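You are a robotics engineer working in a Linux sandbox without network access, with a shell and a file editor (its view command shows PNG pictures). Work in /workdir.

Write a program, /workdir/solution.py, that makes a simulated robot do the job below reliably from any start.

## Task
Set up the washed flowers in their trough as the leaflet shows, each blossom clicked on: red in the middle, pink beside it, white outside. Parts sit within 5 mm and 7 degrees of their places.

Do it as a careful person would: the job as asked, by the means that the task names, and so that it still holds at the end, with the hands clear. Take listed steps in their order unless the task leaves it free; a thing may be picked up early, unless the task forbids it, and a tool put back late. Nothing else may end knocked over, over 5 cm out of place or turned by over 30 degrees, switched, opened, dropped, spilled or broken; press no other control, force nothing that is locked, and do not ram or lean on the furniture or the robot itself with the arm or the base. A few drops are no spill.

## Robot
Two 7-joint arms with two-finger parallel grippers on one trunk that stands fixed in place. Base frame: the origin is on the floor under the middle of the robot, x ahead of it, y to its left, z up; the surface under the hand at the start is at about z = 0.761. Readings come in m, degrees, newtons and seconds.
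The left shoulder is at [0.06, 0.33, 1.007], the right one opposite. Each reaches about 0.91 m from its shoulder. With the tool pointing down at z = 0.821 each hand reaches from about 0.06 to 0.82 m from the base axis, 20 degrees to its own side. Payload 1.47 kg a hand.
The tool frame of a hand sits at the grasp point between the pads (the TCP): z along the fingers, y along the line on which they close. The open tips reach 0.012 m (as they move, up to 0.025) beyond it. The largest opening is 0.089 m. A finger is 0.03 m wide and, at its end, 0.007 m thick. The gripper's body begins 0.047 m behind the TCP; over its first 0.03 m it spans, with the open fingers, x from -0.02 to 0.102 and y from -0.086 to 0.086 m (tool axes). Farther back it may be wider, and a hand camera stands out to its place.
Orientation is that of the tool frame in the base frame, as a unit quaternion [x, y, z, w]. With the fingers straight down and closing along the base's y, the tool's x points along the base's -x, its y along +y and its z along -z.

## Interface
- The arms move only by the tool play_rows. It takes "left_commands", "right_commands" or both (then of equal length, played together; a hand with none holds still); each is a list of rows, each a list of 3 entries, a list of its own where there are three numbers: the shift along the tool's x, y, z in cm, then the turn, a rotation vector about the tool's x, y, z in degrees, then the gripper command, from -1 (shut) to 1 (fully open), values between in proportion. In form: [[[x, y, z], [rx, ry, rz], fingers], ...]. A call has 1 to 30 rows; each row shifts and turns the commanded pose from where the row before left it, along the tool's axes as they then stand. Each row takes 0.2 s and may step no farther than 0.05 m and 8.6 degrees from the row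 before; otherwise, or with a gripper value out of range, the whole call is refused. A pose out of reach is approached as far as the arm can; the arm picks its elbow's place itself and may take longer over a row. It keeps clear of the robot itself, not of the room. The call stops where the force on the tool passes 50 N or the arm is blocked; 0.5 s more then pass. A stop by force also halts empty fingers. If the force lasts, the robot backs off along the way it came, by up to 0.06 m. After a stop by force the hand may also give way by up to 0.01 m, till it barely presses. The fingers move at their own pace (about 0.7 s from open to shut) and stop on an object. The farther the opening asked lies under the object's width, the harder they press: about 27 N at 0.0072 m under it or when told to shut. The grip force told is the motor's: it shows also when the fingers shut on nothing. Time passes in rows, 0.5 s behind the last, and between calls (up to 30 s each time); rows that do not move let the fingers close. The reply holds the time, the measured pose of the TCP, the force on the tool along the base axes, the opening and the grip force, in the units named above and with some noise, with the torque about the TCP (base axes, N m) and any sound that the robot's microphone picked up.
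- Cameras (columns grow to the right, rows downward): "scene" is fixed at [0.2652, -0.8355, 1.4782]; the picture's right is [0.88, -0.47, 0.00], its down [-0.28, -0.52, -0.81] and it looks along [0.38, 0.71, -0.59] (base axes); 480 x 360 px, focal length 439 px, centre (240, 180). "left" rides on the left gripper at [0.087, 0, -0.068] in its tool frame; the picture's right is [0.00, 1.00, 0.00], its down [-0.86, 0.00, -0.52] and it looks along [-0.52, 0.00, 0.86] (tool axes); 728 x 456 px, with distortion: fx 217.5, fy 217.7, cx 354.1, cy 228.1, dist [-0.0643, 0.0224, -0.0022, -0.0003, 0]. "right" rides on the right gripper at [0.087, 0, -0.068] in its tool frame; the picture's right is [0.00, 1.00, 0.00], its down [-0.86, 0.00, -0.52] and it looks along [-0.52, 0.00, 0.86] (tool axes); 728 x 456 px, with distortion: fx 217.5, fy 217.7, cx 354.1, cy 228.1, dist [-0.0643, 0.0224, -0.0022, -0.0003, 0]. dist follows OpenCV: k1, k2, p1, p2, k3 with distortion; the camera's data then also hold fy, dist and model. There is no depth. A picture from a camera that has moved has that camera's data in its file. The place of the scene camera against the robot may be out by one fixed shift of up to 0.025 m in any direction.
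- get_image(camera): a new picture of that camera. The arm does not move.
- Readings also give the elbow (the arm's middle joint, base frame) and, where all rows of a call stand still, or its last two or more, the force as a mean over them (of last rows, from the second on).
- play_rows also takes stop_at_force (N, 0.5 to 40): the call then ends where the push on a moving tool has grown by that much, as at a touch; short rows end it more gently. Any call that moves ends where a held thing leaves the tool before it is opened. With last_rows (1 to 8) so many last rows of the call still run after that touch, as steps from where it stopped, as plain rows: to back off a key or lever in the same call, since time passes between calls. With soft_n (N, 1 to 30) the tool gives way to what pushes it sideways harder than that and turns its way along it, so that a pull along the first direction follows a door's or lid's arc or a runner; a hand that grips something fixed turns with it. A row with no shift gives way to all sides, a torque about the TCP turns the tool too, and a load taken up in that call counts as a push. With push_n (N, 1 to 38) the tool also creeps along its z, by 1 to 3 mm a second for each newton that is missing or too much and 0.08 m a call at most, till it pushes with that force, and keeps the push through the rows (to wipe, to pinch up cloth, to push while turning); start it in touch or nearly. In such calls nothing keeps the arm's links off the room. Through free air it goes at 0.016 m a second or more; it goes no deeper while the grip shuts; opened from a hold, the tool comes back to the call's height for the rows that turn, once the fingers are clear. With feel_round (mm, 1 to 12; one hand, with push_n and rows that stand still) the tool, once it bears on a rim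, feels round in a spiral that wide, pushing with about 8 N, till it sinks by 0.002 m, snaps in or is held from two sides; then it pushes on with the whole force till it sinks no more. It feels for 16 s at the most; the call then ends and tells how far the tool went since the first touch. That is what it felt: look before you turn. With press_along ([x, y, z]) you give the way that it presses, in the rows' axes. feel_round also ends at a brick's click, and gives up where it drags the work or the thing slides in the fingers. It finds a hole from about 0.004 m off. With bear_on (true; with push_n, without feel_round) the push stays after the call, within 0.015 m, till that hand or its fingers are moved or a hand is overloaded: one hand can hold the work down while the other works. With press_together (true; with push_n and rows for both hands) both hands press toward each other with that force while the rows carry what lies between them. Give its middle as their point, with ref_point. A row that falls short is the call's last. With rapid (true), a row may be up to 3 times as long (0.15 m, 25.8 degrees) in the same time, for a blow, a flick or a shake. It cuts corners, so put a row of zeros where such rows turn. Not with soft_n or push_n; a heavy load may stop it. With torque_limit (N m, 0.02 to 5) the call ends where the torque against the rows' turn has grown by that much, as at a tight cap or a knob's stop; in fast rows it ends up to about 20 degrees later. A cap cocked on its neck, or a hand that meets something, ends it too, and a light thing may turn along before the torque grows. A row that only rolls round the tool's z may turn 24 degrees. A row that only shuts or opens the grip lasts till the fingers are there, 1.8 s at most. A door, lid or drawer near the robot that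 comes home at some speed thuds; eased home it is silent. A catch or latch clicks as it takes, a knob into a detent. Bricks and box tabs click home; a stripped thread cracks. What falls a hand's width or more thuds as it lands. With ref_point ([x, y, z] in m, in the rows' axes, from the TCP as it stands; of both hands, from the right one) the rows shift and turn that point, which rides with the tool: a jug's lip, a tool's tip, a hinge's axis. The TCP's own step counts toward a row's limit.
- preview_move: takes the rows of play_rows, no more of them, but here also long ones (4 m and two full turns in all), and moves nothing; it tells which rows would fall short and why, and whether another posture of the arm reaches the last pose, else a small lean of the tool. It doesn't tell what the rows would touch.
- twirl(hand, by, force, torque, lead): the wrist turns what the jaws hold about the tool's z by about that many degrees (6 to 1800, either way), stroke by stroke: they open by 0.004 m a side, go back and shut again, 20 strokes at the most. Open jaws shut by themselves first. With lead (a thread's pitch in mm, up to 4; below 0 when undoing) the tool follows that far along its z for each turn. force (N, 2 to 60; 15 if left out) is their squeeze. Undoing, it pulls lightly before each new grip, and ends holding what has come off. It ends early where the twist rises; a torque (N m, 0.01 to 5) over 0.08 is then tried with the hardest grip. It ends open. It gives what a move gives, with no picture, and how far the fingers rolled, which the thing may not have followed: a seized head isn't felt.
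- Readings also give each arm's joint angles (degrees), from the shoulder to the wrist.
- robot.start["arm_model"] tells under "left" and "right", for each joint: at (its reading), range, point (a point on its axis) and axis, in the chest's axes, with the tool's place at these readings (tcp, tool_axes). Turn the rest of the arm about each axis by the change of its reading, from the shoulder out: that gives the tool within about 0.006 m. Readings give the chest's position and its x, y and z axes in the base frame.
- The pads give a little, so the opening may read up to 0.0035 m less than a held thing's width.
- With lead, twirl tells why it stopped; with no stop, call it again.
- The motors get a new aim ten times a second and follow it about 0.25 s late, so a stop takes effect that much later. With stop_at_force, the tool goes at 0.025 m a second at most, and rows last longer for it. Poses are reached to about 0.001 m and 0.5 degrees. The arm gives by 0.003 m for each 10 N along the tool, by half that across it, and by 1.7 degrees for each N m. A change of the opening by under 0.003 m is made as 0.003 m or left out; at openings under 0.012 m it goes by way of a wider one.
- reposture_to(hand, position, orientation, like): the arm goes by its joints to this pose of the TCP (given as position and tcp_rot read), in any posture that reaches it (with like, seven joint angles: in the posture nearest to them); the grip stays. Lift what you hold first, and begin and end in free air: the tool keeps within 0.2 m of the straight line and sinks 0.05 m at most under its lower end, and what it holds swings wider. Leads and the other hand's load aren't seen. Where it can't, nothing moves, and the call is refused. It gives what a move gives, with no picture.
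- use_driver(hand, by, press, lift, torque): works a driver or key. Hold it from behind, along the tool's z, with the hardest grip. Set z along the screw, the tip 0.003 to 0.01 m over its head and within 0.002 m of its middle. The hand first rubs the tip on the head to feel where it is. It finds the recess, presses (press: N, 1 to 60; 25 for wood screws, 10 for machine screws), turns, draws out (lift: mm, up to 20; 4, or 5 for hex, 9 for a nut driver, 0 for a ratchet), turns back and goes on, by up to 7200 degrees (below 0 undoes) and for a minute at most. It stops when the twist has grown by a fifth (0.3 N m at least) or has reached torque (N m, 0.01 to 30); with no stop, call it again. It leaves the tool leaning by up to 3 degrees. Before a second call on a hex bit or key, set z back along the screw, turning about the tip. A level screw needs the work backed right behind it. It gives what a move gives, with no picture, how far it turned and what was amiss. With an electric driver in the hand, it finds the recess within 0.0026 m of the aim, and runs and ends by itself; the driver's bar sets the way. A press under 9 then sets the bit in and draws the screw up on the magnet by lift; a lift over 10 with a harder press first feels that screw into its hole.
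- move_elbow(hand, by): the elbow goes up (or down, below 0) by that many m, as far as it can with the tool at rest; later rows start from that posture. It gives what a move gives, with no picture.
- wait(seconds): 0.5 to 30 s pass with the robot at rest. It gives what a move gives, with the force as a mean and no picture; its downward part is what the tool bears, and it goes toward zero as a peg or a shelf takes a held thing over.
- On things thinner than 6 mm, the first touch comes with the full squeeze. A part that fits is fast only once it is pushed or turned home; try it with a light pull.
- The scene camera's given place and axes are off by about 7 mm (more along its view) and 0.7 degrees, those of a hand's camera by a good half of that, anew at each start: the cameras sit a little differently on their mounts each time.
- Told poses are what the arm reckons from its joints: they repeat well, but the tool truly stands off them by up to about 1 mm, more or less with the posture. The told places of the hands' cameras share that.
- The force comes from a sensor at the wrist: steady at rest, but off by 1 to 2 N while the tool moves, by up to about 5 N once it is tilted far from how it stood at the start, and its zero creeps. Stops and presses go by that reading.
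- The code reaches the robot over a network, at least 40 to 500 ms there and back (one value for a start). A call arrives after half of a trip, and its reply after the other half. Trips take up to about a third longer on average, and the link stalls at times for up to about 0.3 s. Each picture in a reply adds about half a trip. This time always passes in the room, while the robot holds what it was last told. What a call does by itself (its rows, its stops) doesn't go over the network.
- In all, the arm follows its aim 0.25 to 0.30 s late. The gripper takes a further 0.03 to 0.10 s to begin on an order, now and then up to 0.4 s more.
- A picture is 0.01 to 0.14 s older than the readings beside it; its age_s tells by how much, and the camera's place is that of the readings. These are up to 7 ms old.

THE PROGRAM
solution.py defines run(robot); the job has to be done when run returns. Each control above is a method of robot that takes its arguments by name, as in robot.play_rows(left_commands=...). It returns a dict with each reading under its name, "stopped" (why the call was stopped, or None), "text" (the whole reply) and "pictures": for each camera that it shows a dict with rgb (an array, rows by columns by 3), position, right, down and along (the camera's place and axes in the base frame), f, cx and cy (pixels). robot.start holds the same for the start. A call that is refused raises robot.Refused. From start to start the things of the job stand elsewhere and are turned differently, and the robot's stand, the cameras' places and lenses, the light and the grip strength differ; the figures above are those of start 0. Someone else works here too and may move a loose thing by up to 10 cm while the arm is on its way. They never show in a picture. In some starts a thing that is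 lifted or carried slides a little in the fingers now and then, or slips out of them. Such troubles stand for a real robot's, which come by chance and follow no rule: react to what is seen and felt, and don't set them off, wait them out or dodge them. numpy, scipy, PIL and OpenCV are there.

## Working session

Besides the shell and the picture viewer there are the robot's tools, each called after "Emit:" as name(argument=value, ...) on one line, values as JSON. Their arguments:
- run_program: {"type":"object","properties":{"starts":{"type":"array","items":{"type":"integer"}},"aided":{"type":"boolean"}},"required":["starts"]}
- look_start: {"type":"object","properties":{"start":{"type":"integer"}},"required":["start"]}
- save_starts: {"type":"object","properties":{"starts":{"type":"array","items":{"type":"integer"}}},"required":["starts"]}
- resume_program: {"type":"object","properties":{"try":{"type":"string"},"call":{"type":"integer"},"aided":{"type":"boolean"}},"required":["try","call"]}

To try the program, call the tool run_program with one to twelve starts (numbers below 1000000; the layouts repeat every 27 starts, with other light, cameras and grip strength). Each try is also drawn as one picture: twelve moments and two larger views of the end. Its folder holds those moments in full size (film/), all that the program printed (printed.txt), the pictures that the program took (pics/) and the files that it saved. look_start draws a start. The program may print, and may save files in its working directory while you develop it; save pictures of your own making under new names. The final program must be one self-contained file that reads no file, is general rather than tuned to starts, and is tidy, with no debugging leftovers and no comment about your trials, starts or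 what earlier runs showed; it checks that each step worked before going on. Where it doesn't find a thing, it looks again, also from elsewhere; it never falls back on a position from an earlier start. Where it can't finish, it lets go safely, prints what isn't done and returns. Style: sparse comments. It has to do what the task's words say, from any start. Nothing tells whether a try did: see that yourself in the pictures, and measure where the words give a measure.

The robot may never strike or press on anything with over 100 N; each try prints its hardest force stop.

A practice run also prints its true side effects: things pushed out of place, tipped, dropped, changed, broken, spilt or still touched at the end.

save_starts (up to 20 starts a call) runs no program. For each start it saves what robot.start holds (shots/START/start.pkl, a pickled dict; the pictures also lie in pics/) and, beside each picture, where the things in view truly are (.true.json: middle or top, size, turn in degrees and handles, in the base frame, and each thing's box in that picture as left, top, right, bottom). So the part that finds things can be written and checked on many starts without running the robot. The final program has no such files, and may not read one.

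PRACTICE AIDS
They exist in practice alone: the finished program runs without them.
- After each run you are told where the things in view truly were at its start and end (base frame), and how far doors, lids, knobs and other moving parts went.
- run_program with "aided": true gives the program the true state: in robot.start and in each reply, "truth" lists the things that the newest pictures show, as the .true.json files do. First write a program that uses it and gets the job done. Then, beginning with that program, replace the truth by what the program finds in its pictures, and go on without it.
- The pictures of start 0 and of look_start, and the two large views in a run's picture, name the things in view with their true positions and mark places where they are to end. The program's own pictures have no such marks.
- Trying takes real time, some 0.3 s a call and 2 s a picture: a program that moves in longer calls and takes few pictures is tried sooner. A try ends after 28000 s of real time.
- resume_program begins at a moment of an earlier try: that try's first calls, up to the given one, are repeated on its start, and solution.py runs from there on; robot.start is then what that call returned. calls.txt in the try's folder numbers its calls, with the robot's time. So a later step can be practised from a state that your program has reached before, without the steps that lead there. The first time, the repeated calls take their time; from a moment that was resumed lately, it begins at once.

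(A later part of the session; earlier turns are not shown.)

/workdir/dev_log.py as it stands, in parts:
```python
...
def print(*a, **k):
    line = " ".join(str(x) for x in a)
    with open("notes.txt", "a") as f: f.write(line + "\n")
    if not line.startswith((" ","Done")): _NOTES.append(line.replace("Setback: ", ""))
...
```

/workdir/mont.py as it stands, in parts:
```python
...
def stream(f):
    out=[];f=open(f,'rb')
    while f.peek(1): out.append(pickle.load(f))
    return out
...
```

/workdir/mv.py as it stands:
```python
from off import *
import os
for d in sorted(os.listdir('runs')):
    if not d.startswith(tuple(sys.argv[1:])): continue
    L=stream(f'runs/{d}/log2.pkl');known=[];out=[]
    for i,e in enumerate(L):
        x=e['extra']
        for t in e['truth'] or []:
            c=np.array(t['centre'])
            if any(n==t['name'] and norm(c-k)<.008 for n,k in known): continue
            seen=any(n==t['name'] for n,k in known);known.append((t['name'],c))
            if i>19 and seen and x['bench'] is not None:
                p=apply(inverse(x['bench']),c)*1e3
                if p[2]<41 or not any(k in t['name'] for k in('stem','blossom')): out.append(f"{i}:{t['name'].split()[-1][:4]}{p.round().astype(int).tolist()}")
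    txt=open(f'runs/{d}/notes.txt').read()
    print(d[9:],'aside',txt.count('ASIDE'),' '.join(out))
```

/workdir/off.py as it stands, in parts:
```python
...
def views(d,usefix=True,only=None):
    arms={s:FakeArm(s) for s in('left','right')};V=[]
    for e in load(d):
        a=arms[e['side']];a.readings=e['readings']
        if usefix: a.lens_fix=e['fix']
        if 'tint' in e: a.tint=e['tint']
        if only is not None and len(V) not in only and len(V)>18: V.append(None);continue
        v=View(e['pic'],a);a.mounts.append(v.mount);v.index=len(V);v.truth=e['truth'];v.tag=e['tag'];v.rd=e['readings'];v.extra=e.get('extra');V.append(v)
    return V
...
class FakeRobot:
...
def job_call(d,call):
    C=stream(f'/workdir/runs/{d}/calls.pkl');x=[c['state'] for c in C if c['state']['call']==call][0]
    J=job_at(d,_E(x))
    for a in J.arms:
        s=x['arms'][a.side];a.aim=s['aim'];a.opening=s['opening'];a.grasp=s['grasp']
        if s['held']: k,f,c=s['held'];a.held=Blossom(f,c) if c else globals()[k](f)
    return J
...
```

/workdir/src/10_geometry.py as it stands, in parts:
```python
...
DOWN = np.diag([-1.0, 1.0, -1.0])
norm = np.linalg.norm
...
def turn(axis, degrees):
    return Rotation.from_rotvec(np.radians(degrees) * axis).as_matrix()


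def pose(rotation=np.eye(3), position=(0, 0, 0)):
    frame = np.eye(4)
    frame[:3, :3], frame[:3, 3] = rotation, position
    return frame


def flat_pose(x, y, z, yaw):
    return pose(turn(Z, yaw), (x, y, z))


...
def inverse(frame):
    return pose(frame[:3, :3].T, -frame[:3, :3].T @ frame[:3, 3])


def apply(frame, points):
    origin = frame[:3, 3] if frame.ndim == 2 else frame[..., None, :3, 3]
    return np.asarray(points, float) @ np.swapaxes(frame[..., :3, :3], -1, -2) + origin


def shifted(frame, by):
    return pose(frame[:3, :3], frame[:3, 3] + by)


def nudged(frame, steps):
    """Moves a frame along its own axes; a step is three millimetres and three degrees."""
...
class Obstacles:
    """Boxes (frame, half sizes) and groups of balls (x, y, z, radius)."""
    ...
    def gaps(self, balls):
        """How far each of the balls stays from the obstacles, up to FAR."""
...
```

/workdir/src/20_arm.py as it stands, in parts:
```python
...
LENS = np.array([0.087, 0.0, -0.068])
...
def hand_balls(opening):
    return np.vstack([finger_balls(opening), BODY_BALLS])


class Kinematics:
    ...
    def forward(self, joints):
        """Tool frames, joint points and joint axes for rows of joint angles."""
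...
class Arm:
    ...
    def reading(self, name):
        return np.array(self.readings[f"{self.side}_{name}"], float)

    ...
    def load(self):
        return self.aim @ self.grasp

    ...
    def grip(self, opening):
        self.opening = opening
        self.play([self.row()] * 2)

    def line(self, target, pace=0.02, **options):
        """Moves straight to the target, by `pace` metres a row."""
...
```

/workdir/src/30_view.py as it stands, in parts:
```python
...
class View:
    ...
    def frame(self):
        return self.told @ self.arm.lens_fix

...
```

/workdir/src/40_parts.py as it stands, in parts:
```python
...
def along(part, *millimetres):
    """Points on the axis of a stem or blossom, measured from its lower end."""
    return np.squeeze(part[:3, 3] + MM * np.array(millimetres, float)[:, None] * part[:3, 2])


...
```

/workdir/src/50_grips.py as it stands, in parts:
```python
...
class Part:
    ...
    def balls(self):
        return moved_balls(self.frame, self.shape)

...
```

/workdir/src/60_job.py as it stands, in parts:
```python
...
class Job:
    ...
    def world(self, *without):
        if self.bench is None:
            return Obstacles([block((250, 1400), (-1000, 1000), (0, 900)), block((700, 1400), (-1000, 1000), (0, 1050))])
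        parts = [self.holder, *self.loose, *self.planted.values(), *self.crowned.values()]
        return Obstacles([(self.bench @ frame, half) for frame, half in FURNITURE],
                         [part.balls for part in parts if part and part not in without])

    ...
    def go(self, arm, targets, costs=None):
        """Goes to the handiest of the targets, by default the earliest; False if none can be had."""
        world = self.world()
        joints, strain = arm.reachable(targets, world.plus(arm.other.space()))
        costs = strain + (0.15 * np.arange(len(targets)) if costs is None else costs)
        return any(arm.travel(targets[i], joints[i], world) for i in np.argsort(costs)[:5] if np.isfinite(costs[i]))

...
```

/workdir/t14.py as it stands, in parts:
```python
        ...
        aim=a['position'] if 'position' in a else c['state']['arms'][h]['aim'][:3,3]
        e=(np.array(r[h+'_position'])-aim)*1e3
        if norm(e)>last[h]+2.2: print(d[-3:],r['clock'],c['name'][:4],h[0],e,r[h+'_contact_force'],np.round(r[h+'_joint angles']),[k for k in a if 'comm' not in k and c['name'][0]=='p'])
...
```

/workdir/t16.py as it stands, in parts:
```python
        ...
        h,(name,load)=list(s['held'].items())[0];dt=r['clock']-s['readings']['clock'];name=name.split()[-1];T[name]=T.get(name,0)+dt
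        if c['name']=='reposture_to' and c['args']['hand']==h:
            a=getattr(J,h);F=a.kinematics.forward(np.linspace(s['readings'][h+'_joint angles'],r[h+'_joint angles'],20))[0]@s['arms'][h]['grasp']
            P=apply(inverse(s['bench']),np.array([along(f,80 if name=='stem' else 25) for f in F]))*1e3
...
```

```bash
cd /workdir && cat > t19.py <<'E'
from off import *
import os
R=[]
for d in sorted(os.listdir('runs')):
    if not d.startswith(tuple(sys.argv[1:])): continue
    prev=None
    for c in stream(f'runs/{d}/calls.pkl'):
        r=c.get('reply')
        if r and c['name']=='reposture_to':
            h=c['args']['hand'];q0=np.array(c['state']['readings'][h+'_joint angles']);q1=np.array(r[h+'_joint angles'])
            R.append((d,c['state']['call'],r['clock']-prev,q0,q1,norm(np.array(r[h+'_position'])-c['state']['readings'][h+'_position']),r['text']))
        if r and 'clock' in r: prev=r['clock']
pickle.dump(R,open('repo.pkl','wb'))
print(len(R))
import re,collections
print(collections.Counter(re.sub(r'[-\d.]+','#',l)[:200] for x in R for l in x[6].split('\n') if not l.startswith(('left_','right_','chest','clock'))).most_common(12))
E
python t19.py 012 013 015; grep -n "^21[0-4]" runs/015_start136/calls.txt | cut -c1-250
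```

```text
210:210 425.3 s play_rows
211:211 428.8 s reposture_to
212:212 431.1 s reposture_to
213:213 437.8 s reposture_to
214:214 439.3 s play_rowsTraceback (most recent call last):
  File "/workdir/t19.py", line 11, in <module>
    R.append((d,c['state']['call'],r['clock']-prev,q0,q1,norm(np.array(r[h+'_position'])-c['state']['readings'][h+'_position']),r['text']))
                                   ~~~~~~~~~~^~~~~
TypeError: unsupported operand type(s) for -: 'float' and 'NoneType'
```

```bash
cd /workdir && sed -i 's/prev=None/prev=0/' t19.py && python t19.py 012 013 015; python - <<'E'
from off import *
J=job_call('015_start136',212);a=J.left
q1=np.array([53.2,-17.5,6.1,157.4,-97.9,56.8,-63.6])
Q=np.linspace(a.joints,q1,15);B=a.balls(Q);Bi=inverse(J.bench)
n=len(hand_balls(.008));W=J.world()
for q,b in zip(Q,B):
    f=a.kinematics.forward(q)[0][0];g=W.gaps(b)
    print((apply(Bi,f[:3,3])*1e3).round(),'z',f[:3,2],'stem',(apply(Bi,along(f@a.grasp,0,160))*1e3).round().ravel(),'gaps',(np.array([g[:n].min(),g[n:-9].min(),g[-9:].min()])*1e3).round())
E
```

```text
6914
[('stops so far: #, the hardest at # N', 301), ('heard: thud', 2), ('heard: thud, thud', 2), ('stopped (right hand): the held thing left the tool; the commanded pose is now the measured one', 2), ('stopped (left hand): the force on the tool passed its limit at # N (the readings are from after the stop); the commanded pose is now the measured one', 1), ('heard: thud, thud, thud', 1), ('stopped (left hand): the held thing left the tool; the commanded pose is now the measured one', 1)]
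[-94. 385. 171.] z [-0.11 -0.28 -0.95] stem [-152.  375.  144.    7.  388.  164.] gaps [108. 121. 117.]
[-101.  366.  160.] z [-0.2  -0.15 -0.97] stem [-157.  383.  133.   -9.  326.  152.] gaps [115. 103. 160.]
[-106.  349.  153.] z [-0.26 -0.01 -0.96] stem [-149.  390.  128.  -40.  274.  141.] gaps [103.  90. 200.]
[-107.  334.  149.] z [-0.28  0.15 -0.95] stem [-130.  390.  127.  -81.  238.  131.] gaps [ 95.  84. 200.]
[-105.  318.  147.] z [-0.26  0.3  -0.92] stem [-103.  379.  128. -124.  221.  125.] gaps [ 93.  88. 200.]
[-101.  300.  148.] z [-0.19  0.44 -0.88] stem [ -73.  355.  131. -161.  222.  125.] gaps [ 94.  97. 198.]
[-94. 278. 150.] z [-0.09  0.55 -0.83] stem [ -48.  319.  132. -184.  235.  133.] gaps [ 96.  98. 191.]
[-87. 252. 154.] z [ 0.05  0.64 -0.77] stem [ -30.  273.  132. -188.  252.  148.] gaps [ 68.  99. 189.]
[-81. 221. 159.] z [ 0.2   0.68 -0.71] stem [ -24.  222.  130. -173.  261.  171.] gaps [ 20.  99. 193.]
[-78. 185. 165.] z [ 0.37  0.68 -0.64] stem [ -28.  170.  127. -145.  253.  197.] gaps [ 27.  53. 200.]
[-80. 145. 170.] z [ 0.53  0.63 -0.57] stem [ -43.  123.  123. -113.  223.  226.] gaps [ 52.  28. 200.]
[-88. 101. 175.] z [ 0.68  0.54 -0.5 ] stem [-64.  81. 119. -88. 168. 251.] gaps [ 52.  46. 200.]
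[-104.   55.  179.] z [ 0.8   0.41 -0.43] stem [-88.  45. 118. -80.  94. 270.] gaps [ 63.  65. 200.]
[-128.   10.  182.] z [ 0.9   0.24 -0.37] stem [-114.   15.  119.  -97.   10.  278.] gaps [ 83.  84. 200.]
[-160.  -33.  183.] z [ 0.95  0.05 -0.32] stem [-140.  -15.  125. -140.  -72.  274.] gaps [120. 119. 200.]
```

```bash
cd /workdir && python - <<'E'
from off import *
R=pickle.load(open('repo.pkl','rb'))
T=np.array([r[2] for r in R]);D=np.abs(np.array([r[4]-r[3] for r in R]));S=np.array([r[5] for r in R])
im=np.full((520,1400,3),255,np.uint8)
for k in range(2):
  for r,t,d,s in zip(R,T,D,S):
    x=d.max()*2 if k==0 else 700+s*700
    col=[(0,0,255),(0,128,255),(0,200,200),(0,180,0),(200,200,0),(255,0,0),(0,0,0)][d.argmax()]
    cv2.circle(im,(int(x),int(510-t*40)),1,col,-1)
    if r[0]=='015_start136' and r[1]==212: cv2.circle(im,(int(x),int(510-t*40)),7,(255,0,255),2)
cv2.imwrite('v/a.png',im)
for r in R:
    if 'thud' in r[6] or 'stopped' in r[6]: print(r[0],r[1],round(r[2],1),(r[4]-r[3]).round(),r[6].split('\n')[-1][:60])
E
```

```text
013_start120 376 1.5 [-10.  25.  14.  -0. -11. -17.  11.] stopped (left hand): the force on the tool passed its limit 
015_start128 243 1.9 [ 13. -10.   4.  10.  -9.  -7.  31.] heard: thud
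015_start130 394 2.4 [  3.   0.  -0. -10. -67.   3.  15.] heard: thud, thud
015_start136 212 6.7 [  74.  -16.   18.   36. -107.  -18. -216.] stopped (left hand): the held thing left the tool; the comma
015_start151 506 2.1 [-32. -29.  -1.  26.  14.  -6. -60.] heard: thud, thud
015_start151 552 2.0 [ 12.  19.   8. -32. -20.  15. -15.] stopped (right hand): the held thing left the tool; the comm
015_start151 716 2.3 [  0.   4.   4. -11.  -4.   5.  20.] stopped (right hand): the held thing left the tool; the comm
```

View /workdir/v/a.png

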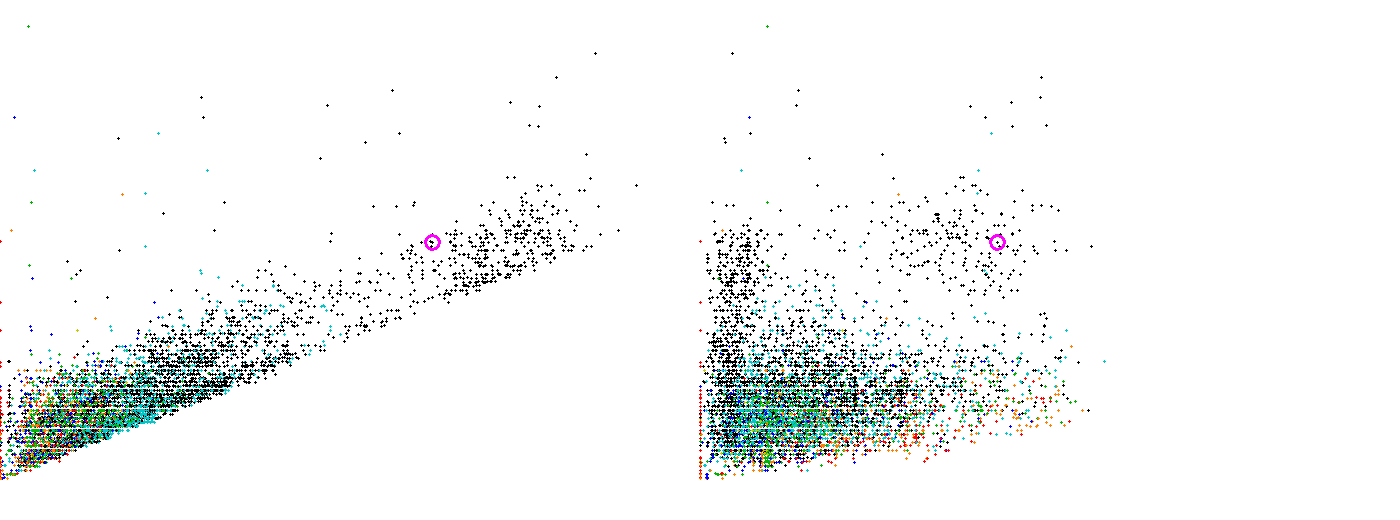

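```bash
cd /workdir && cat > t20.py <<'E'
from off import *
d=sys.argv[1];n0=int(sys.argv[2])
C=[c for c in stream(f'runs/{d}/calls.pkl') if 'reply' in c]
for c in C[n0-int(sys.argv[3]):n0+1]:
    if c['name']!='reposture_to': print(c['state']['call'],c['name'],list(c['args'].items())[0][0][:5],c['reply'].get('clock'));continue
    J=job_call(d,c['state']['call']);a=getattr(J,c['args']['hand']);q1=np.array(c['reply'][a.side+'_joint angles'])
    Q=np.linspace(a.joints,q1,21);B=a.balls(Q);Bi=inverse(J.bench);W=J.world();g=W.gaps(B);i,j=np.unravel_index(g.argmin(),g.shape)
    gp=Obstacles(groups=W.groups).gaps(B);k,l=np.unravel_index(gp.argmin(),gp.shape)
    print(c['state']['call'],c['reply']['clock'],a.side,a.held and a.held.name,'gap',round(g.min()*1e3),'at',i,'ball',j,(apply(Bi,B[i,j,:3])*1e3).round(),'parts',round(gp.min()*1e3),k,l,(apply(Bi,B[k,l,:3])*1e3).round(),'end',(apply(Bi,c['reply'][a.side+'_position'])*1e3).round(),c['reply'].get('heard',''))
print([(p.name,(apply(Bi,along(p.frame,20))*1e3).round().tolist()) for p in J.loose])
E
python t20.py 015_start130 394 7; python t20.py 015_start128 243 7; python mv.py 015_start130 015_start128 015_start132 015_start119
cat > solution.py <<'E'
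import numpy as np
def run(robot):
    def show(tag):
        r = robot.get_image(camera="scene")
        print(tag, [(t["name"], t["centre"]) for t in r["truth"] if "board" in t["name"] or "holder" in t["name"]])
    show("before")
    r = robot.reposture_to(**{'hand': 'left', 'position': [0.4006061939631177, 0.08324199965628187, 0.956991561986845], 'like': [53.2352230937945, -17.535040809116538, 6.077823332736159, 157.44995656414892, -97.8709058219053, 56.80760765251, -63.580468225270806], 'orientation': [0.1301270979708292, 0.8016763944831002, 0.12665174595061118, 0.5695096418410568]})
    print(r["clock"], r["stopped"], r.get("heard"))
    show("after")
E
```

```text
387 858.6 right None gap 28 at 13 ball 0 [ -11. -132.  196.] parts 28 13 0 [ -11. -132.  196.] end [ -72. -226.  158.] 
388 860.1 right None gap 44 at 20 ball 10 [  29. -216.   81.] parts 44 20 10 [  29. -216.   81.] end [  18. -218.  110.] 
389 get_image camer None
390 863.1 right None gap 26 at 15 ball 30 [  -3. -150.  166.] parts 26 15 30 [  -3. -150.  166.] end [ -22. -181.  167.] 
391 865.0 right None gap 13 at 20 ball 23 [-121. -267.   47.] parts 13 20 23 [-121. -267.   47.] end [ -57. -239.   65.] 
392 get_image camer None
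393 play_rows right 868.0
394 870.4 right None gap -1 at 0 ball 23 [-131. -271.   36.] parts -1 0 23 [-131. -271.   36.] end [ -55. -180.   94.] thud, thud
[('white blossom', [-163.0, -271.0, 21.0]), ('pink blossom', [5.0, -171.0, 21.0]), ('white blossom', [5.0, -247.0, 23.0])]
236 470.6 left None gap 29 at 18 ball 68 [-32. 107. 172.] parts 29 18 68 [-32. 107. 172.] end [-98. 187. 104.] 
237 472.3 left None gap 18 at 13 ball 68 [-49.  67. 176.] parts 18 13 68 [-49.  67. 176.] end [-47. 142.  89.] 
238 get_image camer None
239 play_rows left_ 476.1
240 play_rows left_ 477.5
241 play_rows left_ 480.0
242 486.1 right None gap 25 at 0 ball 34 [   5. -100.  137.] parts 25 0 34 [   5. -100.  137.] end [-173. -349.  268.] 
243 488.0 left stem gap 25 at 6 ball 53 [-35.  87. 170.] parts 25 6 53 [-35.  87. 170.] end [-142.   46.  137.] thud
[('stem', [-15.0, 163.0, 6.0]), ('pink blossom', [-103.0, -203.0, 21.0]), ('white blossom', [-87.0, -336.0, 21.0]), ('red blossom', [28.0, -339.0, 23.0]), ('white blossom', [-35.0, -247.0, 22.0]), ('pink blossom', [-8.0, -175.0, 23.0])]
119 aside 9 61:stem[-111, -30, 12] 67:stem[-133, -29, 12] 70:stem[-133, 29, 12] 89:stem[-108, -1, 12] 147:stem[-117, 68, 12] 173:blos[-109, -29, 18] 196:blos[-134, -59, 18] 231:blos[-136, -89, 18]
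128 aside 2 47:stem[-116, 70, 13] 78:stem[-130, -62, 13] 78:stem[-94, 79, 16]
130 aside 5 31:stem[-110, -58, 12] 41:stem[-111, -75, 12] 51:stem[-117, 128, 12] 61:stem[-115, 88, 12] 92:blos[-818, -238, -750]
132 aside 2 58:stem[-108, 29, 12] 94:blos[-118, -322, 19]
```

Emit:
resume_program(try="015_start136", call=212, aided=true)

```text
start 136: the program ran to its end; ended at 439 s after 3 calls; force stops 0; side effects: posy bloom1 on the floor; posy stem3 is still touched; picture: runs/016_start136/film.png
truly, at the start (base frame, m): stem holder middle [0.44, 0.22, 0.812], turned 121.0 degrees; leafy stem middle [0.498, 0.442, 0.787], turned 9.0 degrees; leafy stem middle [0.364, 0.403, 0.786], turned 150.0 degrees; leafy stem middle [0.434, 0.068, 0.787], turned -35.0 degrees; leafy stem middle [0.397, 0.484, 0.787], turned 100.0 degrees; leafy stem middle [0.57, 0.27, 0.794], turned -126.0 degrees; white blossom middle [0.497, -0.122, 0.793], turned 122.0 degrees; pink blossom middle [0.393, -0.046, 0.793], turned 136.0 degrees; red blossom middle [0.55, -0.221, 0.793], turned -2.0 degrees; pink blossom middle [0.524, -0.016, 0.793], turned -87.0 degrees; white blossom middle [0.428, -0.152, 0.793], turned 18.0 degrees; flower board middle [0.496, 0.128, 0.785], turned -83.0 degrees; flower trough middle [0.556, 0.135, 0.797], turned -83.0 degrees
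truly, at the end (base frame, m): stem holder middle [0.542, 0.055, 0.843], turned 118.0 degrees; leafy stem middle [0.514, -0.017, 0.867], turned 122.0 degrees; leafy stem middle [0.466, 0.097, 0.891], turned 65.0 degrees; leafy stem middle [0.475, 0.055, 0.887], turned 123.0 degrees; leafy stem middle [0.426, 0.076, 0.973], turned 89.0 degrees; leafy stem middle [0.487, 0.015, 0.882], turned 149.0 degrees; white blossom middle [0.534, -0.19, 0.791], turned 76.0 degrees; pink blossom middle [0.154, -0.082, 0.062], turned 73.0 degrees; red blossom middle [0.544, -0.337, 0.785], turned 21.0 degrees; pink blossom middle [0.554, -0.093, 0.791], turned -128.0 degrees; white blossom middle [0.458, -0.231, 0.791], turned 3.0 degrees; flower board middle [0.512, 0.064, 0.785], turned -83.0 degrees; flower trough middle [0.567, 0.073, 0.81], turned -68.0 degrees; microfibre cloth middle [0.782, 0.21, 0.781], its own corners [[0.719, 0.266, 0.775], [0.717, 0.257, 0.781], [0.71, 0.254, 0.786], [0.724, 0.267, 0.792]], 28% lying open
before [('stem holder', [0.556, 0.136, 0.818]), ('flower board', [0.496, 0.128, 0.785])]
438.0 None thud, thud
after [('stem holder', [0.541, 0.055, 0.843]), ('flower board', [0.512, 0.064, 0.785])]
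```

```bash
cd /workdir && cat src/*.py > solution.py && cat >> solution.py <<'E'
def run(robot):
    def show(tag):
        r = robot.get_image(camera="scene")
        print(tag, [(t["centre"], t["yaw"]) for t in r["truth"] if "board" in t["name"] or "holder" in t["name"]])
    start = dict(robot.start)
    import pickle
    class R: start = pickle.load(open('/workdir/shots/1/start.pkl','rb')) if 'arm_model' not in robot.start else robot.start
    K = Kinematics(R.start, 'left')
    q0 = np.array(start['left_joint angles']); q1 = np.array([50, -18, 10, 157, -96, 56, -64.])
    for s in (.2, .4, .5, .6, .7, .8, .9, 1):
        q = q0 + s * (q1 - q0); f = K.forward(q)[0][0]
        r = robot.reposture_to(hand='left', position=f[:3, 3].tolist(), like=q.tolist(), orientation=Rotation.from_matrix(f[:3, :3]).as_quat().tolist())
        show((s, r["clock"], r["stopped"], r.get("heard")))
E
```

```text
(no output)
```

Emit:
resume_program(try="015_start136", call=212, aided=true)

```text
start 136: the program ran to its end; ended at 449 s after 16 calls; force stops 0; side effects: posy stem3 is still touched; picture: runs/017_start136/film.png
truly, at the start (base frame, m): stem holder middle [0.44, 0.22, 0.812], turned 121.0 degrees; leafy stem middle [0.498, 0.442, 0.787], turned 9.0 degrees; leafy stem middle [0.364, 0.403, 0.786], turned 150.0 degrees; leafy stem middle [0.434, 0.068, 0.787], turned -35.0 degrees; leafy stem middle [0.397, 0.484, 0.787], turned 100.0 degrees; leafy stem middle [0.57, 0.27, 0.794], turned -126.0 degrees; white blossom middle [0.497, -0.122, 0.793], turned 122.0 degrees; pink blossom middle [0.393, -0.046, 0.793], turned 136.0 degrees; red blossom middle [0.55, -0.221, 0.793], turned -2.0 degrees; pink blossom middle [0.524, -0.016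, 0.793], turned -87.0 degrees; white blossom middle [0.428, -0.152, 0.793], turned 18.0 degrees; flower board middle [0.496, 0.128, 0.785], turned -83.0 degrees; flower trough middle [0.556, 0.135, 0.797], turned -83.0 degrees
truly, at the end (base frame, m): stem holder middle [0.556, 0.136, 0.818], turned 97.0 degrees; leafy stem middle [0.561, 0.092, 0.886], turned 100.0 degrees; leafy stem middle [0.547, 0.222, 0.872], turned 64.0 degrees; leafy stem middle [0.551, 0.18, 0.886], turned 105.0 degrees; leafy stem middle [0.42, 0.072, 0.977], turned 95.0 degrees; leafy stem middle [0.556, 0.136, 0.896], turned 132.0 degrees; white blossom middle [0.497, -0.122, 0.793], turned 122.0 degrees; pink blossom middle [0.393, -0.046, 0.793], turned 136.0 degrees; red blossom middle [0.55, -0.221, 0.793], turned -2.0 degrees; pink blossom middle [0.524, -0.016, 0.793], turned -87.0 degrees; white blossom middle [0.428, -0.152, 0.793], turned 18.0 degrees; flower board middle [0.496, 0.128, 0.785], turned -83.0 degrees; flower trough middle [0.556, 0.135, 0.797], turned -83.0 degrees; microfibre cloth middle [0.782, 0.21, 0.781], its own corners [[0.719, 0.266, 0.775], [0.717, 0.257, 0.781], [0.71, 0.254, 0.786], [0.724, 0.267, 0.792]], 28% lying open
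(0.2, 433.0, None, None) [([0.556, 0.136, 0.818], 97.0), ([0.496, 0.128, 0.785], -83.0)]
(0.4, 435.4, None, None) [([0.556, 0.136, 0.818], 97.0), ([0.496, 0.128, 0.785], -83.0)]
(0.5, 437.4, None, None) [([0.556, 0.136, 0.818], 97.0), ([0.496, 0.128, 0.785], -83.0)]
(0.6, 439.5, None, None) [([0.556, 0.136, 0.818], 97.0), ([0.496, 0.128, 0.785], -83.0)]
(0.7, 441.5, None, None) [([0.556, 0.136, 0.818], 97.0), ([0.496, 0.128, 0.785], -83.0)]
(0.8, 443.7, None, None) [([0.556, 0.136, 0.818], 97.0), ([0.496, 0.128, 0.785], -83.0)]
(0.9, 445.7, None, None) [([0.556, 0.136, 0.818], 97.0), ([0.496, 0.128, 0.785], -83.0)]
(1, 447.9, None, None) [([0.556, 0.136, 0.818], 97.0), ([0.496, 0.128, 0.785], -83.0)]
```

```bash
cd /workdir && ls runs/016_start136/film runs/017_start136/film; cat runs/016_start136/calls.txt | tail -4
```

```text
runs/016_start136/film:
00_0s.png
01_25s.png
02_50s.png
03_74s.png
04_108s.png
05_136s.png
06_166s.png
07_222s.png
08_279s.png
09_346s.png
10_409s.png
11_439s.png

runs/017_start136/film:
00_429s.png
01_433s.png
02_436s.png
03_436s.png
04_438s.png
05_440s.png
06_442s.png
07_444s.png
08_446s.png
09_446s.png
10_448s.png
11_449s.png
212 431.1 s reposture_to
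213 431.4 s get_image
214 438.0 s reposture_to
215 438.3 s get_image
```

```bash
cd /workdir && cat src/*.py > solution.py && cat >> solution.py <<'E'
def run(robot):
    def show(tag):
        r = robot.get_image(camera="scene")
        print(tag, [(t["centre"], t["yaw"]) for t in r["truth"] if "board" in t["name"] or "holder" in t["name"]])
    import pickle
    robot.start.setdefault('arm_model', pickle.load(open('/workdir/shots/1/start.pkl','rb'))['arm_model'])
    J = Job(robot); J.bench = flat_pose(0.556, 0.135, 0.7745, 7); a = J.right
    a.grip(0.0)
    t = J.bench @ pose(turn(Z, -90) @ DOWN, (-0.2, -0.35, 0.08))
    J.go(a, [t])
    a.line(shifted(t, -0.08 * Z), 0.003, stop_at_force=4)
    a.line(shifted(a.aim, 0.003 * Z), 0.003)
    print(apply(inverse(J.bench), a.frame[:3, 3]))
    a.line(shifted(a.aim, 0.025 * J.bench[:3, 0]), 0.002, stop_at_force=30)
    show((apply(inverse(J.bench), a.frame[:3, 3]), a.reading('contact_force'), a.readings['stopped']))
E
```

```text
(no output)
```

Emit:
resume_program(try="015_start136", call=212, aided=true)

```text
start 136: the program ran to its end; ended at 446 s after 6 calls; force stops 0; side effects: posy board is still touched; posy stem3 is still touched; picture: runs/018_start136/film.png
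truly, at the start (base frame, m): stem holder middle [0.44, 0.22, 0.812], turned 121.0 degrees; leafy stem middle [0.498, 0.442, 0.787], turned 9.0 degrees; leafy stem middle [0.364, 0.403, 0.786], turned 150.0 degrees; leafy stem middle [0.434, 0.068, 0.787], turned -35.0 degrees; leafy stem middle [0.397, 0.484, 0.787], turned 100.0 degrees; leafy stem middle [0.57, 0.27, 0.794], turned -126.0 degrees; white blossom middle [0.497, -0.122, 0.793], turned 122.0 degrees; pink blossom middle [0.393, -0.046, 0.793], turned 136.0 degrees; red blossom middle [0.55, -0.221, 0.793], turned -2.0 degrees; pink blossom middle [0.524, -0.016, 0.793], turned -87.0 degrees; white blossom middle [0.428, -0.152, 0.793], turned 18.0 degrees; flower board middle [0.496, 0.128, 0.785], turned -83.0 degrees; flower trough middle [0.556, 0.135, 0.797], turned -83.0 degrees
truly, at the end (base frame, m): stem holder middle [0.564, 0.139, 0.818], turned 98.0 degrees; leafy stem middle [0.57, 0.095, 0.886], turned 101.0 degrees; leafy stem middle [0.553, 0.224, 0.872], turned 66.0 degrees; leafy stem middle [0.557, 0.183, 0.886], turned 106.0 degrees; leafy stem middle [0.44, 0.505, 0.928], turned 100.0 degrees; leafy stem middle [0.564, 0.139, 0.896], turned 133.0 degrees; white blossom middle [0.51, -0.12, 0.793], turned 124.0 degrees; pink blossom middle [0.405, -0.046, 0.793], turned 137.0 degrees; red blossom middle [0.565, -0.218, 0.793], turned -1.0 degrees; pink blossom middle [0.535, -0.013, 0.793], turned -86.0 degrees; white blossom middle [0.441, -0.151, 0.793], turned 19.0 degrees; flower leaflet middle [0.807, -0.207, 0.899], turned -86.0 degrees; flower board middle [0.504, 0.13, 0.785], turned -82.0 degrees; flower trough middle [0.564, 0.138, 0.797], turned -82.0 degrees
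[-0.19962757 -0.34987947  0.0196    ]
(array([-0.17918464, -0.35077753,  0.0195    ]), array([-9.3, -3.4,  6.2]), None) [([0.564, 0.139, 0.818], 98.0), ([0.504, 0.13, 0.785], -82.0)]
```

```bash
cd /workdir && python - <<'E'
from off import *
R=pickle.load(open('repo.pkl','rb'))
out=[]
for d in sorted({r[0] for r in R}):
    Rd=[r for r in R if r[0]==d]
    e=np.array([r[2]-np.abs(r[4]-r[3]).max()/50 for r in Rd]);base=np.percentile(e,5)
    for p,r,x in zip(Rd,Rd[1:],e[1:]):
        if r[1]==p[1]+1 and np.abs(p[4]-r[3]).max()<1: out.append((x-base,np.abs(r[4]-r[3]).max(),r[5],d,r[1],r[3].round(),r[4].round()))
X=np.array([o[:3] for o in out]);print(len(out))
for lo,hi in((0,20),(20,40),(40,70),(70,110),(110,160),(160,400)):
    m=(X[:,1]>=lo)&(X[:,1]<hi);print(lo,hi,m.sum(),np.percentile(X[m,0],[5,50,90,98,100]))
for o in sorted(out,key=lambda o:-o[0])[:14]: print(np.round(o[:3],2),*o[3:])
print([ (np.round(o[:3],2)) for o in out if o[3]=='015_start136' and o[4]==212])
E
```

```text
2197
0 20 324 [0.   0.11 0.82 0.93 1.55]
20 40 416 [-0.    0.1   0.82  0.92  1.25]
40 70 760 [-0.02  0.07  0.5   0.9   1.07]
70 110 529 [-0.04  0.05  0.34  0.99  2.11]
110 160 152 [-0.06  0.02  0.77  1.1   1.46]
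160 400 16 [-0.03  0.08  0.85  1.21  1.34]
[ 2.11 72.8   0.17] 015_start151 361 [  26.   51.   -3.   19.  -22.  103. -122.] [ 40.  25.  -2.  92. -66.  53. -95.]
[ 1.85 90.8   0.15] 013_start125 428 [ 56.  18.  10.  98. -54.  72.  34.] [  50.   19.   -4.  122. -124.   37.  -57.]
[ 1.79 75.2   0.22] 015_start119 441 [ 12.   8.  -0. 115. -65.  52.  55.] [  26.   23.   -1.  115. -111.   43.  -21.]
[ 1.74 84.9   0.09] 015_start132 95 [ -3.  15.  21. 118.  63.  55. -61.] [ 14.  13.   4. 128. 139.  41.  24.]
[  1.61 102.5    0.23] 013_start122 260 [ 17.   4.   1. 117.  -8.  49.  22.] [  47.   19.   -0.  117. -110.   47.  -67.]
[ 1.55 19.3   0.1 ] 012_start5 372 [ 24.   8.  -2. 100.  43.  60. 104.] [ 22.  27.  -2.  81.  43.  61. 102.]
[  1.46 130.3    0.39] 015_start136 150 [-15. -16.  -5. 138. -12.  58.  86.] [ 43.   2.  14. 146. -94.  72. -44.]
[  1.41 117.5    0.29] 013_start122 204 [ 12.  11.  -5. 119. -13.  48.  61.] [  46.   18.   -1.  117. -101.   59.  -57.]
[ 1.4 18.2  0.2] 012_start26 304 [   8.   18.   -2.   93.    1.   70. -115.] [  27.   24.   -1.   74.    2.   82. -113.]
[  1.34 216.2    0.43] 015_start136 212 [-24.  -1.  -8. 121.  10.  75. 152.] [ 50. -18.  10. 157. -96.  56. -64.]
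[1.3  2.1  0.01] 013_start120 488 [  -1.  -15.   -3.  118.   -3.   75. -139.] [  -2.  -17.   -4.  121.   -2.   75. -139.]
[  1.25 114.3    0.12] 015_start133 301 [ 55.  20.   2. 103.  -6.  64. 153.] [ 55.  21.   3. 104. -51.  60.  38.]
[ 1.25 22.8   0.2 ] 013_start112 304 [  3.  27.   2.  83.  26.  58. 111.] [ 17.  32.   7.  73.  17.  55. 134.]
[ 1.16 80.3   0.23] 013_start122 234 [ 37.   4. -25. 127. -58.  56.  67.] [  26.   20.   -3.  120. -118.   41.  -14.]
[array([  1.34, 216.2 ,   0.43])]
```

```bash
cd /workdir && cat > t21.py <<'E'
from off import *
import os
G=[]
for d in sorted(os.listdir('runs')):
    if not d.startswith(tuple(sys.argv[1:])): continue
    cmd={};R=FakeRobot(int(d.split('start')[1]));K={s:Kinematics(R.start,s) for s in('left','right')};last=-9
    for c in stream(f'runs/{d}/calls.pkl'):
        r=c.get('reply');a=c['args']
        if not r or c['name']=='get_image': continue
        h=a.get('hand') or ('left' if 'left_commands' in a else 'right');o='left' if h=='right' else 'right'
        F=pose(Rotation.from_quat(r[h+'_tcp_rot']).as_matrix(),r[h+'_position'])
        if c['name']=='reposture_to': cmd[h]=pose(Rotation.from_quat(a['orientation']).as_matrix(),a['position'])
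        elif h in cmd:
            for row in a[h+'_commands']: cmd[h]=nudged(cmd[h],np.r_[np.array(row[0])*10,row[1]])
        if r['stopped'] or h not in cmd or 'push_n' in a: cmd[h]=F
        s=norm(F[:3,3]-cmd[h][:3,3])*1e3;f=norm(r[h+'_contact_force'])
        B={x:K[x].balls(r[x+'_joint angles'],hand_balls(r[x+'_width']))[0] for x in K}
        g=Obstacles(groups=[B[o]]).gaps(B[h]);g2=Obstacles(groups=[B[h]]).gaps(B[o])
        if c['name']=='play_rows': G.append(g.min())
        if s>2.5+f*.4:
            if c['state']['call']>last+2: print(d,c['state']['call'],c['name'][:4],h,'short',round(s,1),'F',round(f),'gap',round(g.min()*1e3),g.argmin()-len(g),g2.argmin()-len(g),np.round(r[h+'_joint angles']))
            last=c['state']['call']
print(np.percentile(G,[0,1,3,10,20])*1e3, K['left'].range.T)
E
python t21.py 013 015
```

```text
013_start110 514 play right short 7.1 F 1 gap 64 -57 -71 [ 27.  26.   4.  75.  -2.  76. 119.]
013_start110 519 play right short 6.8 F 1 gap 49 -45 -47 [ 28.  26.   4.  76.  -3.  74. 120.]
013_start110 524 play right short 7.0 F 1 gap 61 -56 -71 [ 27.  26.   4.  75.  -2.  75. 119.]
013_start112 239 play left short 3.2 F 0 gap 37 -20 -71 [ 35.  38.  -0.  99. -92.  48. -30.]
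013_start118 377 play right short 7.9 F 0 gap 43 -39 -71 [ 13.  18.  -2.  99.  29.  38. 147.]
013_start118 385 play right short 7.3 F 0 gap 42 -39 -47 [ 14.  19.  -3.  98.  28.  40. 148.]
013_start118 390 play right short 7.4 F 0 gap 44 -39 -47 [ 14.  19.  -4.  96.  28.  42. 148.]
013_start118 397 play right short 6.8 F 0 gap 44 -39 -71 [ 14.  18.  -4.  97.  28.  42. 148.]
013_start118 402 play right short 6.7 F 1 gap 44 -39 -71 [ 15.  18.  -5.  97.  29.  42. 148.]
013_start119 658 play right short 7.6 F 1 gap 50 -68 -71 [31. 36.  0. 72.  1. 44. -4.]
013_start119 666 play right short 7.3 F 1 gap 42 -66 -47 [30. 35.  2. 72.  3. 44. -6.]
013_start119 699 play left short 7.3 F 0 gap 39 -69 -47 [  8.  27.   2.  83.  28.  60. 124.]
013_start119 707 play left short 7.0 F 1 gap 49 -63 -47 [  7.  26.   2.  85.  30.  58. 122.]
013_start119 741 play right short 8.8 F 1 gap 50 -68 -71 [25. 38. -1. 65.  7. 60.  2.]
013_start119 747 play right short 9.2 F 1 gap 40 -4 -1 [24. 41. -0. 58.  8. 66.  2.]
013_start120 381 play right short 2.8 F 0 gap 81 -15 -13 [ 42.  36.  -1.  86.  -9.  67. 141.]
013_start120 590 play right short 6.0 F 0 gap 73 -47 -71 [  22.   28.    4.   76.    6.   72. -120.]
013_start120 598 play right short 5.9 F 1 gap 69 -71 -47 [  21.   29.    4.   74.    7.   73. -120.]
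013_start120 603 play right short 7.4 F 0 gap 70 -71 -47 [  18.   30.    8.   73.    5.   74. -120.]
013_start120 611 play right short 6.7 F 1 gap 69 -71 -71 [  17.   30.    9.   72.    6.   75. -121.]
013_start122 305 play right short 8.3 F 1 gap 36 -39 -71 [  28.   38.   14.   66.  -28.   56. -132.]
013_start122 315 play right short 7.7 F 0 gap 43 -13 -13 [  26.   37.   15.   67.  -27.   55. -132.]
013_start122 320 play right short 8.1 F 0 gap 46 -13 -13 [  26.   37.   17.   66.  -28.   56. -132.]
013_start122 334 play right short 8.3 F 0 gap 42 -13 -13 [  25.   36.   17.   70.  -28.   53. -131.]
013_start123 96 play right short 3.2 F 2 gap 24 -29 -62 [ 12.  48.   6.  66.   4.  64. 107.]
013_start126 335 play right short 8.2 F 1 gap 42 -69 -71 [13. 33.  7. 71. 11. 60. -5.]
013_start126 344 play right short 7.1 F 1 gap 58 -63 -47 [14. 36.  7. 65. 10. 65. -5.]
015_start119 565 play left short 8.4 F 11 gap 44 -68 -47 [ 12.  31.  -4.  79.  33.  63. 106.]
015_start119 744 play right short 9.8 F 12 gap 35 -12 -13 [ 20.  43.   3.  59.  18.  64. 147.]
015_start119 778 play left short 7.8 F 11 gap 45 -13 -13 [  4.  16.   2. 114.  95.  30.  90.]
015_start119 882 play right short 9.7 F 13 gap 49 -69 -71 [ 16.  42.  -5.  66.  39.  65. -51.]
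015_start127 315 play right short 9.5 F 11 gap 35 -62 -71 [28. 36. -0. 64.  1. 66. -9.]
015_start127 345 play right short 8.8 F 9 gap 46 -68 -47 [ 34.  36.   1.  70.  -4.  54. -18.]
015_start127 372 play right short 9.1 F 10 gap 59 -68 -71 [21. 28.  1. 81.  8. 56. 12.]
015_start127 403 play right short 7.9 F 8 gap 28 -12 -13 [ 35.  39.   4.  70.  -2.  47. 146.]
015_start127 433 play right short 9.2 F 9 gap 41 -24 -53 [  14.   28.   -1.   82.   18.   58. -134.]
015_start128 380 play right short 8.3 F 12 gap 38 -68 -71 [ 26.  20.   2.  85.   1.  71. -19.]
015_start128 411 play right short 7.9 F 11 gap 46 -39 -47 [ 33.  27.   2.  77.  -3.  71. 138.]
015_start128 469 play right short 8.3 F 10 gap 46 -39 -47 [ 36.  32.   2.  74.  -2.  65. 141.]
015_start128 498 play right short 8.6 F 12 gap 96 -58 -47 [  6.  13.   2. 103.  26.  64.  39.]
015_start129 266 play right short 9.1 F 11 gap 43 -39 -47 [ 29.  32.   3.  67.   0.  83. 142.]
015_start129 298 play right short 8.3 F 10 gap 42 -39 -47 [ 30.  26.   5.  83.   5.  57. 142.]
015_start129 324 play right short 7.8 F 12 gap 40 -39 -71 [ 11.  10.  10. 106.  22.  52. 119.]
015_start129 360 play left short 7.5 F 11 gap 57 -15 -77 [ 13.  29.   3.  76.  14.  84. 140.]
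015_start129 387 play right short 6.5 F 1 gap 100 -58 -47 [ 10.   8.   1. 107.  27.  61.  49.]
015_start129 394 play right short 5.6 F 1 gap 63 -68 -71 [ 10.  10.   1. 105.  26.  62.  49.]
015_start130 50 repo right short 2.9 F 1 gap 200 -81 -81 [ 24.  15.   1. 109.  18.  66.  14.]
015_start130 352 play right short 8.5 F 9 gap 41 -13 -24 [  32.   31.   -1.   72.  -10.   67. -135.]
015_start130 381 play right short 7.5 F 8 gap 47 -38 -47 [ 30.  32.   3.  76.   1.  56. 146.]
015_start130 409 play right short 9.2 F 12 gap 34 -12 -13 [ 11.  20.   8.  94.  20.  50. 139.]
015_start130 444 play right short 9.3 F 9 gap 34 -3 -3 [ 50.  35. -17.  78.  13.  46. 142.]
015_start130 593 repo left short 20.5 F 23 gap 200 -81 -81 [ 14.  15.   4. 100.  13.  52. 129.]
015_start132 77 play left short 3.2 F 0 gap 200 -81 -81 [ 21.  37.   6.  84.  -4.  60. -57.]
015_start132 296 play right short 9.6 F 11 gap 41 -45 -71 [ 29.  29.   3.  78.  11.  58. 142.]
015_start132 326 play right short 7.9 F 9 gap 52 -68 -47 [41. 37. -0. 68. -6. 57. -8.]
015_start132 356 play right short 8.8 F 10 gap 50 -68 -71 [ 21.  22.   6.  92.  14.  49. -15.]
015_start132 437 play left short 7.2 F 10 gap 49 -69 -71 [ 21.  10.   1. 111. -26.  49. 106.]
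015_start133 125 repo left short 9.9 F 15 gap 79 -28 -47 [ 52.  21.   2. 114. -80.  70. -36.]
015_start133 130 play left short 9.7 F 16 gap 62 -28 -63 [ 52.  22.   2. 112. -79.  72. -39.]
015_start133 135 play left short 15.3 F 28 gap 60 -28 -63 [ 52.  23.   2. 112. -78.  72. -34.]
015_start133 286 play left short 2.7 F 0 gap 112 -16 -12 [ 53.  38.   1.  92. -11.  43. -25.]
015_start133 347 play right short 8.7 F 13 gap 37 -62 -47 [32. 22.  1. 82. -2. 75. -0.]
015_start133 378 play right short 7.7 F 11 gap 45 -39 -47 [ 38.  28.   2.  76.  -4.  73. 141.]
015_start133 412 play right short 9.2 F 14 gap 50 -71 -71 [ 18.   4.   5. 114.  12.  45.  14.]
015_start133 442 play right short 7.3 F 9 gap 45 -37 -47 [ 41.  34.   2.  71.  -4.  69. 145.]
015_start151 298 play right short 6.9 F 10 gap 42 -45 -71 [ 14.  27.   3.  78.  12.  62. 132.]
015_start151 371 play right short 8.7 F 12 gap 44 -19 -71 [ 39.  26.  -3.  95. -69.  49. -89.]
015_start151 399 play right short 8.9 F 12 gap 52 -63 -71 [   9.   36.   -1.   64.   16.   80. -114.]
015_start151 431 play right short 8.4 F 9 gap 45 -69 -47 [ 21.  39.   9.  66.   3.  61. -50.]
015_start151 487 repo right short 11.9 F 11 gap 200 -81 -81 [ 22.  39.   9.  60.   3.  64. -50.]
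015_start151 494 play right short 11.6 F 11 gap 63 -81 -47 [ 22.  39.   9.  60.   4.  64. -50.]
015_start151 500 repo right short 4.8 F 1 gap 200 -81 -81 [ 39.  41.   5.  66. -10.  75. -35.]
015_start151 553 play right short 12.1 F 0 gap 200 -81 -81 [  5.  13.  -4. 107.   5.  83.  93.]
015_start151 717 play right short 2.7 F 0 gap 200 -81 -81 [ -4.  -7.   2. 136.  20.  47. -88.]
[ 0.03 23.22 27.87 36.55 42.97] [[-175. -116. -175.   -3. -175.  -95. -175.]
 [ 175.  118.  175.  181.  175.  178.  175.]]
```

```bash
cd /workdir && python mont.py 015_start133 38 39 40 42; python t20.py 015_start133 125 2
```

```text
123 play_rows left_ 249.9
124 253.0 left stem gap 66 at 0 ball 102 [-144.  282.   87.] parts 66 0 102 [-144.  282.   87.] end [-158.  279.  187.] 
125 255.8 left stem gap 6 at 20 ball 19 [-12.  30. 156.] parts 6 20 19 [-12.  30. 156.] end [-16.  42. 163.] 
[('stem', [-24.0, 257.0, 7.0]), ('stem', [-197.0, 235.0, 2.0]), ('stem', [-119.0, 305.0, 4.0]), ('pink blossom', [-133.0, -215.0, 21.0]), ('red blossom', [-57.0, -371.0, 25.0]), ('pink blossom', [6.0, -151.0, 22.0]), ('white blossom', [-170.0, -293.0, 20.0]), ('white blossom', [3.0, -247.0, 24.0])]
```

View /workdir/v/a.png

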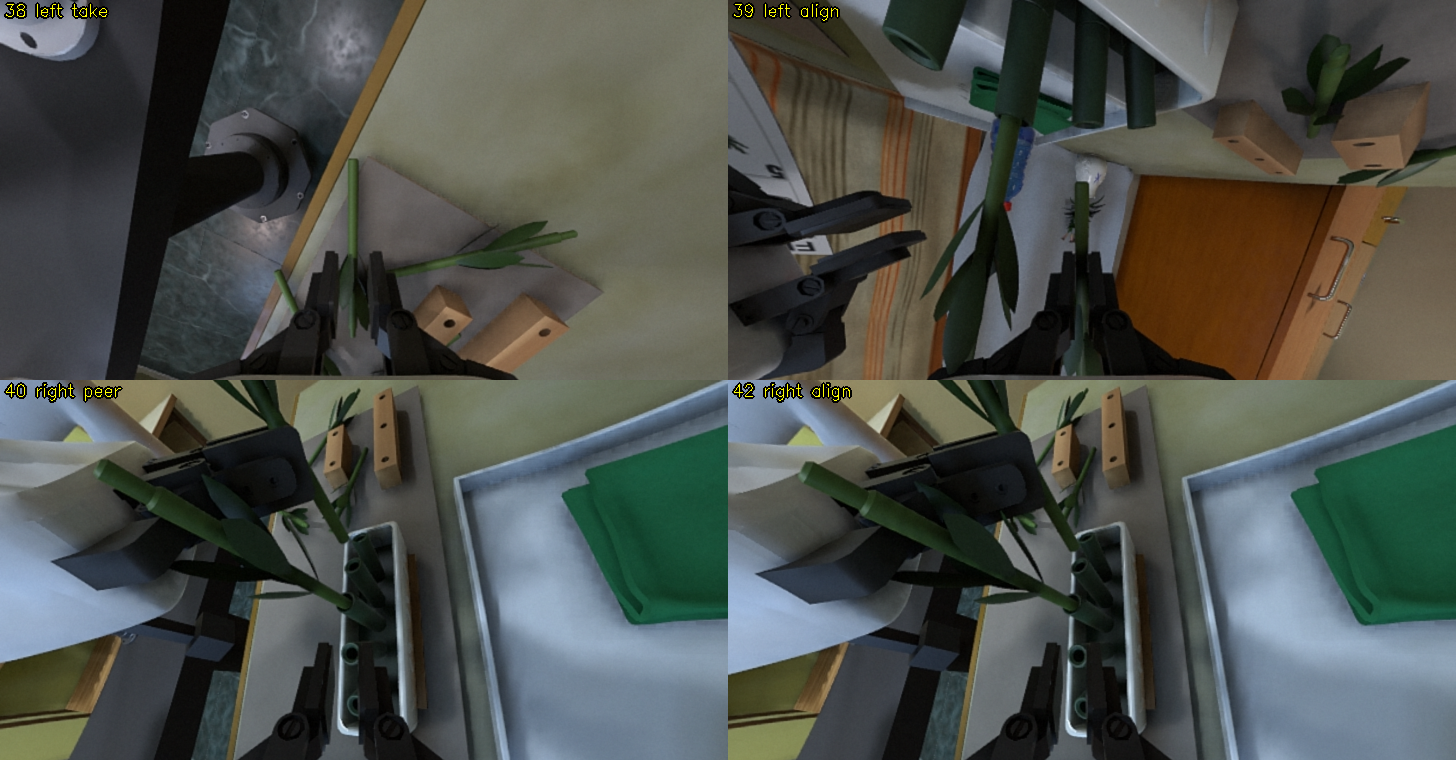

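```bash
cd /workdir && python - <<'E'
from off import *
d='015_start133'
for c in stream(f'runs/{d}/calls.pkl'):
    n=c['state']['call']
    if n in(124,125,130,131,134,135) and 'reply' in c:
        r=c['reply'];F=np.array(r['left_contact_force']);T=np.array(r['left_ft_torque']);R=Rotation.from_quat(r['left_tcp_rot']).as_matrix()
        print(n,'F',F,'tool F',F@R,'T',T@R,'point tool',(np.cross(F,T)/(F@F))@R*1e3,r['left_joint angles'],np.round(c['args'].get('like',0)))
J=job_call(d,130);a=J.left;Bi=inverse(J.bench)
print(Bi@a.frame);print(apply(Bi@a.frame,[LENS,(0,0,-.15),(0,0,-.25)])*1e3)
L=stream(f'runs/{d}/log2.pkl')
for i in(35,39,40,42): print(i,[(t['name'][:4],(apply(Bi,t['centre'])*1e3).round().tolist()) for t in L[i]['truth'] if 'stem' in t['name'] or 'trough' in t['name']])
E
```

```text
124 F [ 0.1  0.1 -0.2] tool F [0.06 0.03 0.23] T [-0.03 -0.04 -0.03] point tool [131.98 -88.91 -22.59] [31.7, -18.3, 4.5, 141.1, -35.5, 74.3, 42.3] [ 33. -18.   3. 141. -36.  74.  43.]
125 F [-0.4  6.2 13.7] tool F [-14.61   2.56  -2.52] T [ 0.09  0.63 -0.73] point tool [ -1.3  -48.45 -41.74] [51.5, 21.2, 1.7, 113.9, -79.7, 70.2, -36.0] [ 55.  22.  -1. 114. -79.  71. -36.]
130 F [-0.8  6.2 14.7] tool F [-15.33   3.37  -2.95] T [ 0.15  0.67 -0.77] point tool [ -2.45 -47.99 -42.02] [52.2, 22.3, 2.1, 112.5, -78.6, 72.5, -39.0] 0
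131 F [0.  1.9 4.7] tool F [-4.95  0.59 -0.94] T [-0.    0.27 -0.3 ] point tool [  3.24 -57.2  -52.73] [51.3, 22.0, 2.4, 112.5, -79.0, 70.0, -36.3] 0
134 F [0.1 2.3 6.9] tool F [-7.13  0.53 -1.34] T [ 0.01  0.36 -0.39] point tool [  5.24 -53.01 -48.98] [52.2, 22.5, 2.6, 112.2, -78.0, 72.8, -36.7] 0
135 F [-2.4  7.8 27.2] tool F [-27.06   1.42  -8.49] T [ 0.25  1.17 -1.32] point tool [  9.99 -46.97 -39.69] [51.8, 22.9, 2.5, 111.9, -78.3, 71.5, -34.3] 0
[[-0.24 -0.49  0.84 -0.02]
 [-0.34  0.85  0.4   0.04]
 [-0.91 -0.19 -0.37  0.16]
 [ 0.    0.    0.    1.  ]]
[[ -95.09  -17.7   107.17]
 [-143.43  -20.89  216.47]
 [-227.36  -60.97  253.2 ]]
35 [('stem', [-1.0, 2.0, 43.0]), ('leaf', [-156.0, 304.0, 11.0]), ('leaf', [-1.0, 2.0, 121.0]), ('leaf', [-78.0, 348.0, 11.0]), ('leaf', [-152.0, 194.0, 10.0]), ('leaf', [-39.0, 198.0, 12.0]), ('flow', [0.0, 1.0, 22.0])]
39 [('stem', [-1.0, -1.0, 45.0]), ('leaf', [3.0, 57.0, 178.0]), ('leaf', [-4.0, -5.0, 123.0]), ('leaf', [-78.0, 348.0, 11.0]), ('leaf', [-152.0, 194.0, 10.0]), ('leaf', [-39.0, 198.0, 12.0]), ('flow', [0.0, 1.0, 22.0])]
40 [('stem', [-2.0, -1.0, 44.0]), ('leaf', [2.0, 54.0, 177.0]), ('leaf', [-8.0, -3.0, 122.0]), ('leaf', [-78.0, 348.0, 11.0]), ('leaf', [-152.0, 194.0, 10.0]), ('leaf', [-39.0, 198.0, 12.0]), ('flow', [0.0, 0.0, 22.0])]
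42 [('stem', [-3.0, -2.0, 46.0]), ('leaf', [4.0, 49.0, 177.0]), ('leaf', [-8.0, -5.0, 124.0]), ('leaf', [-78.0, 348.0, 11.0]), ('leaf', [-152.0, 194.0, 10.0]), ('leaf', [-39.0, 198.0, 12.0]), ('flow', [0.0, 0.0, 22.0])]
```

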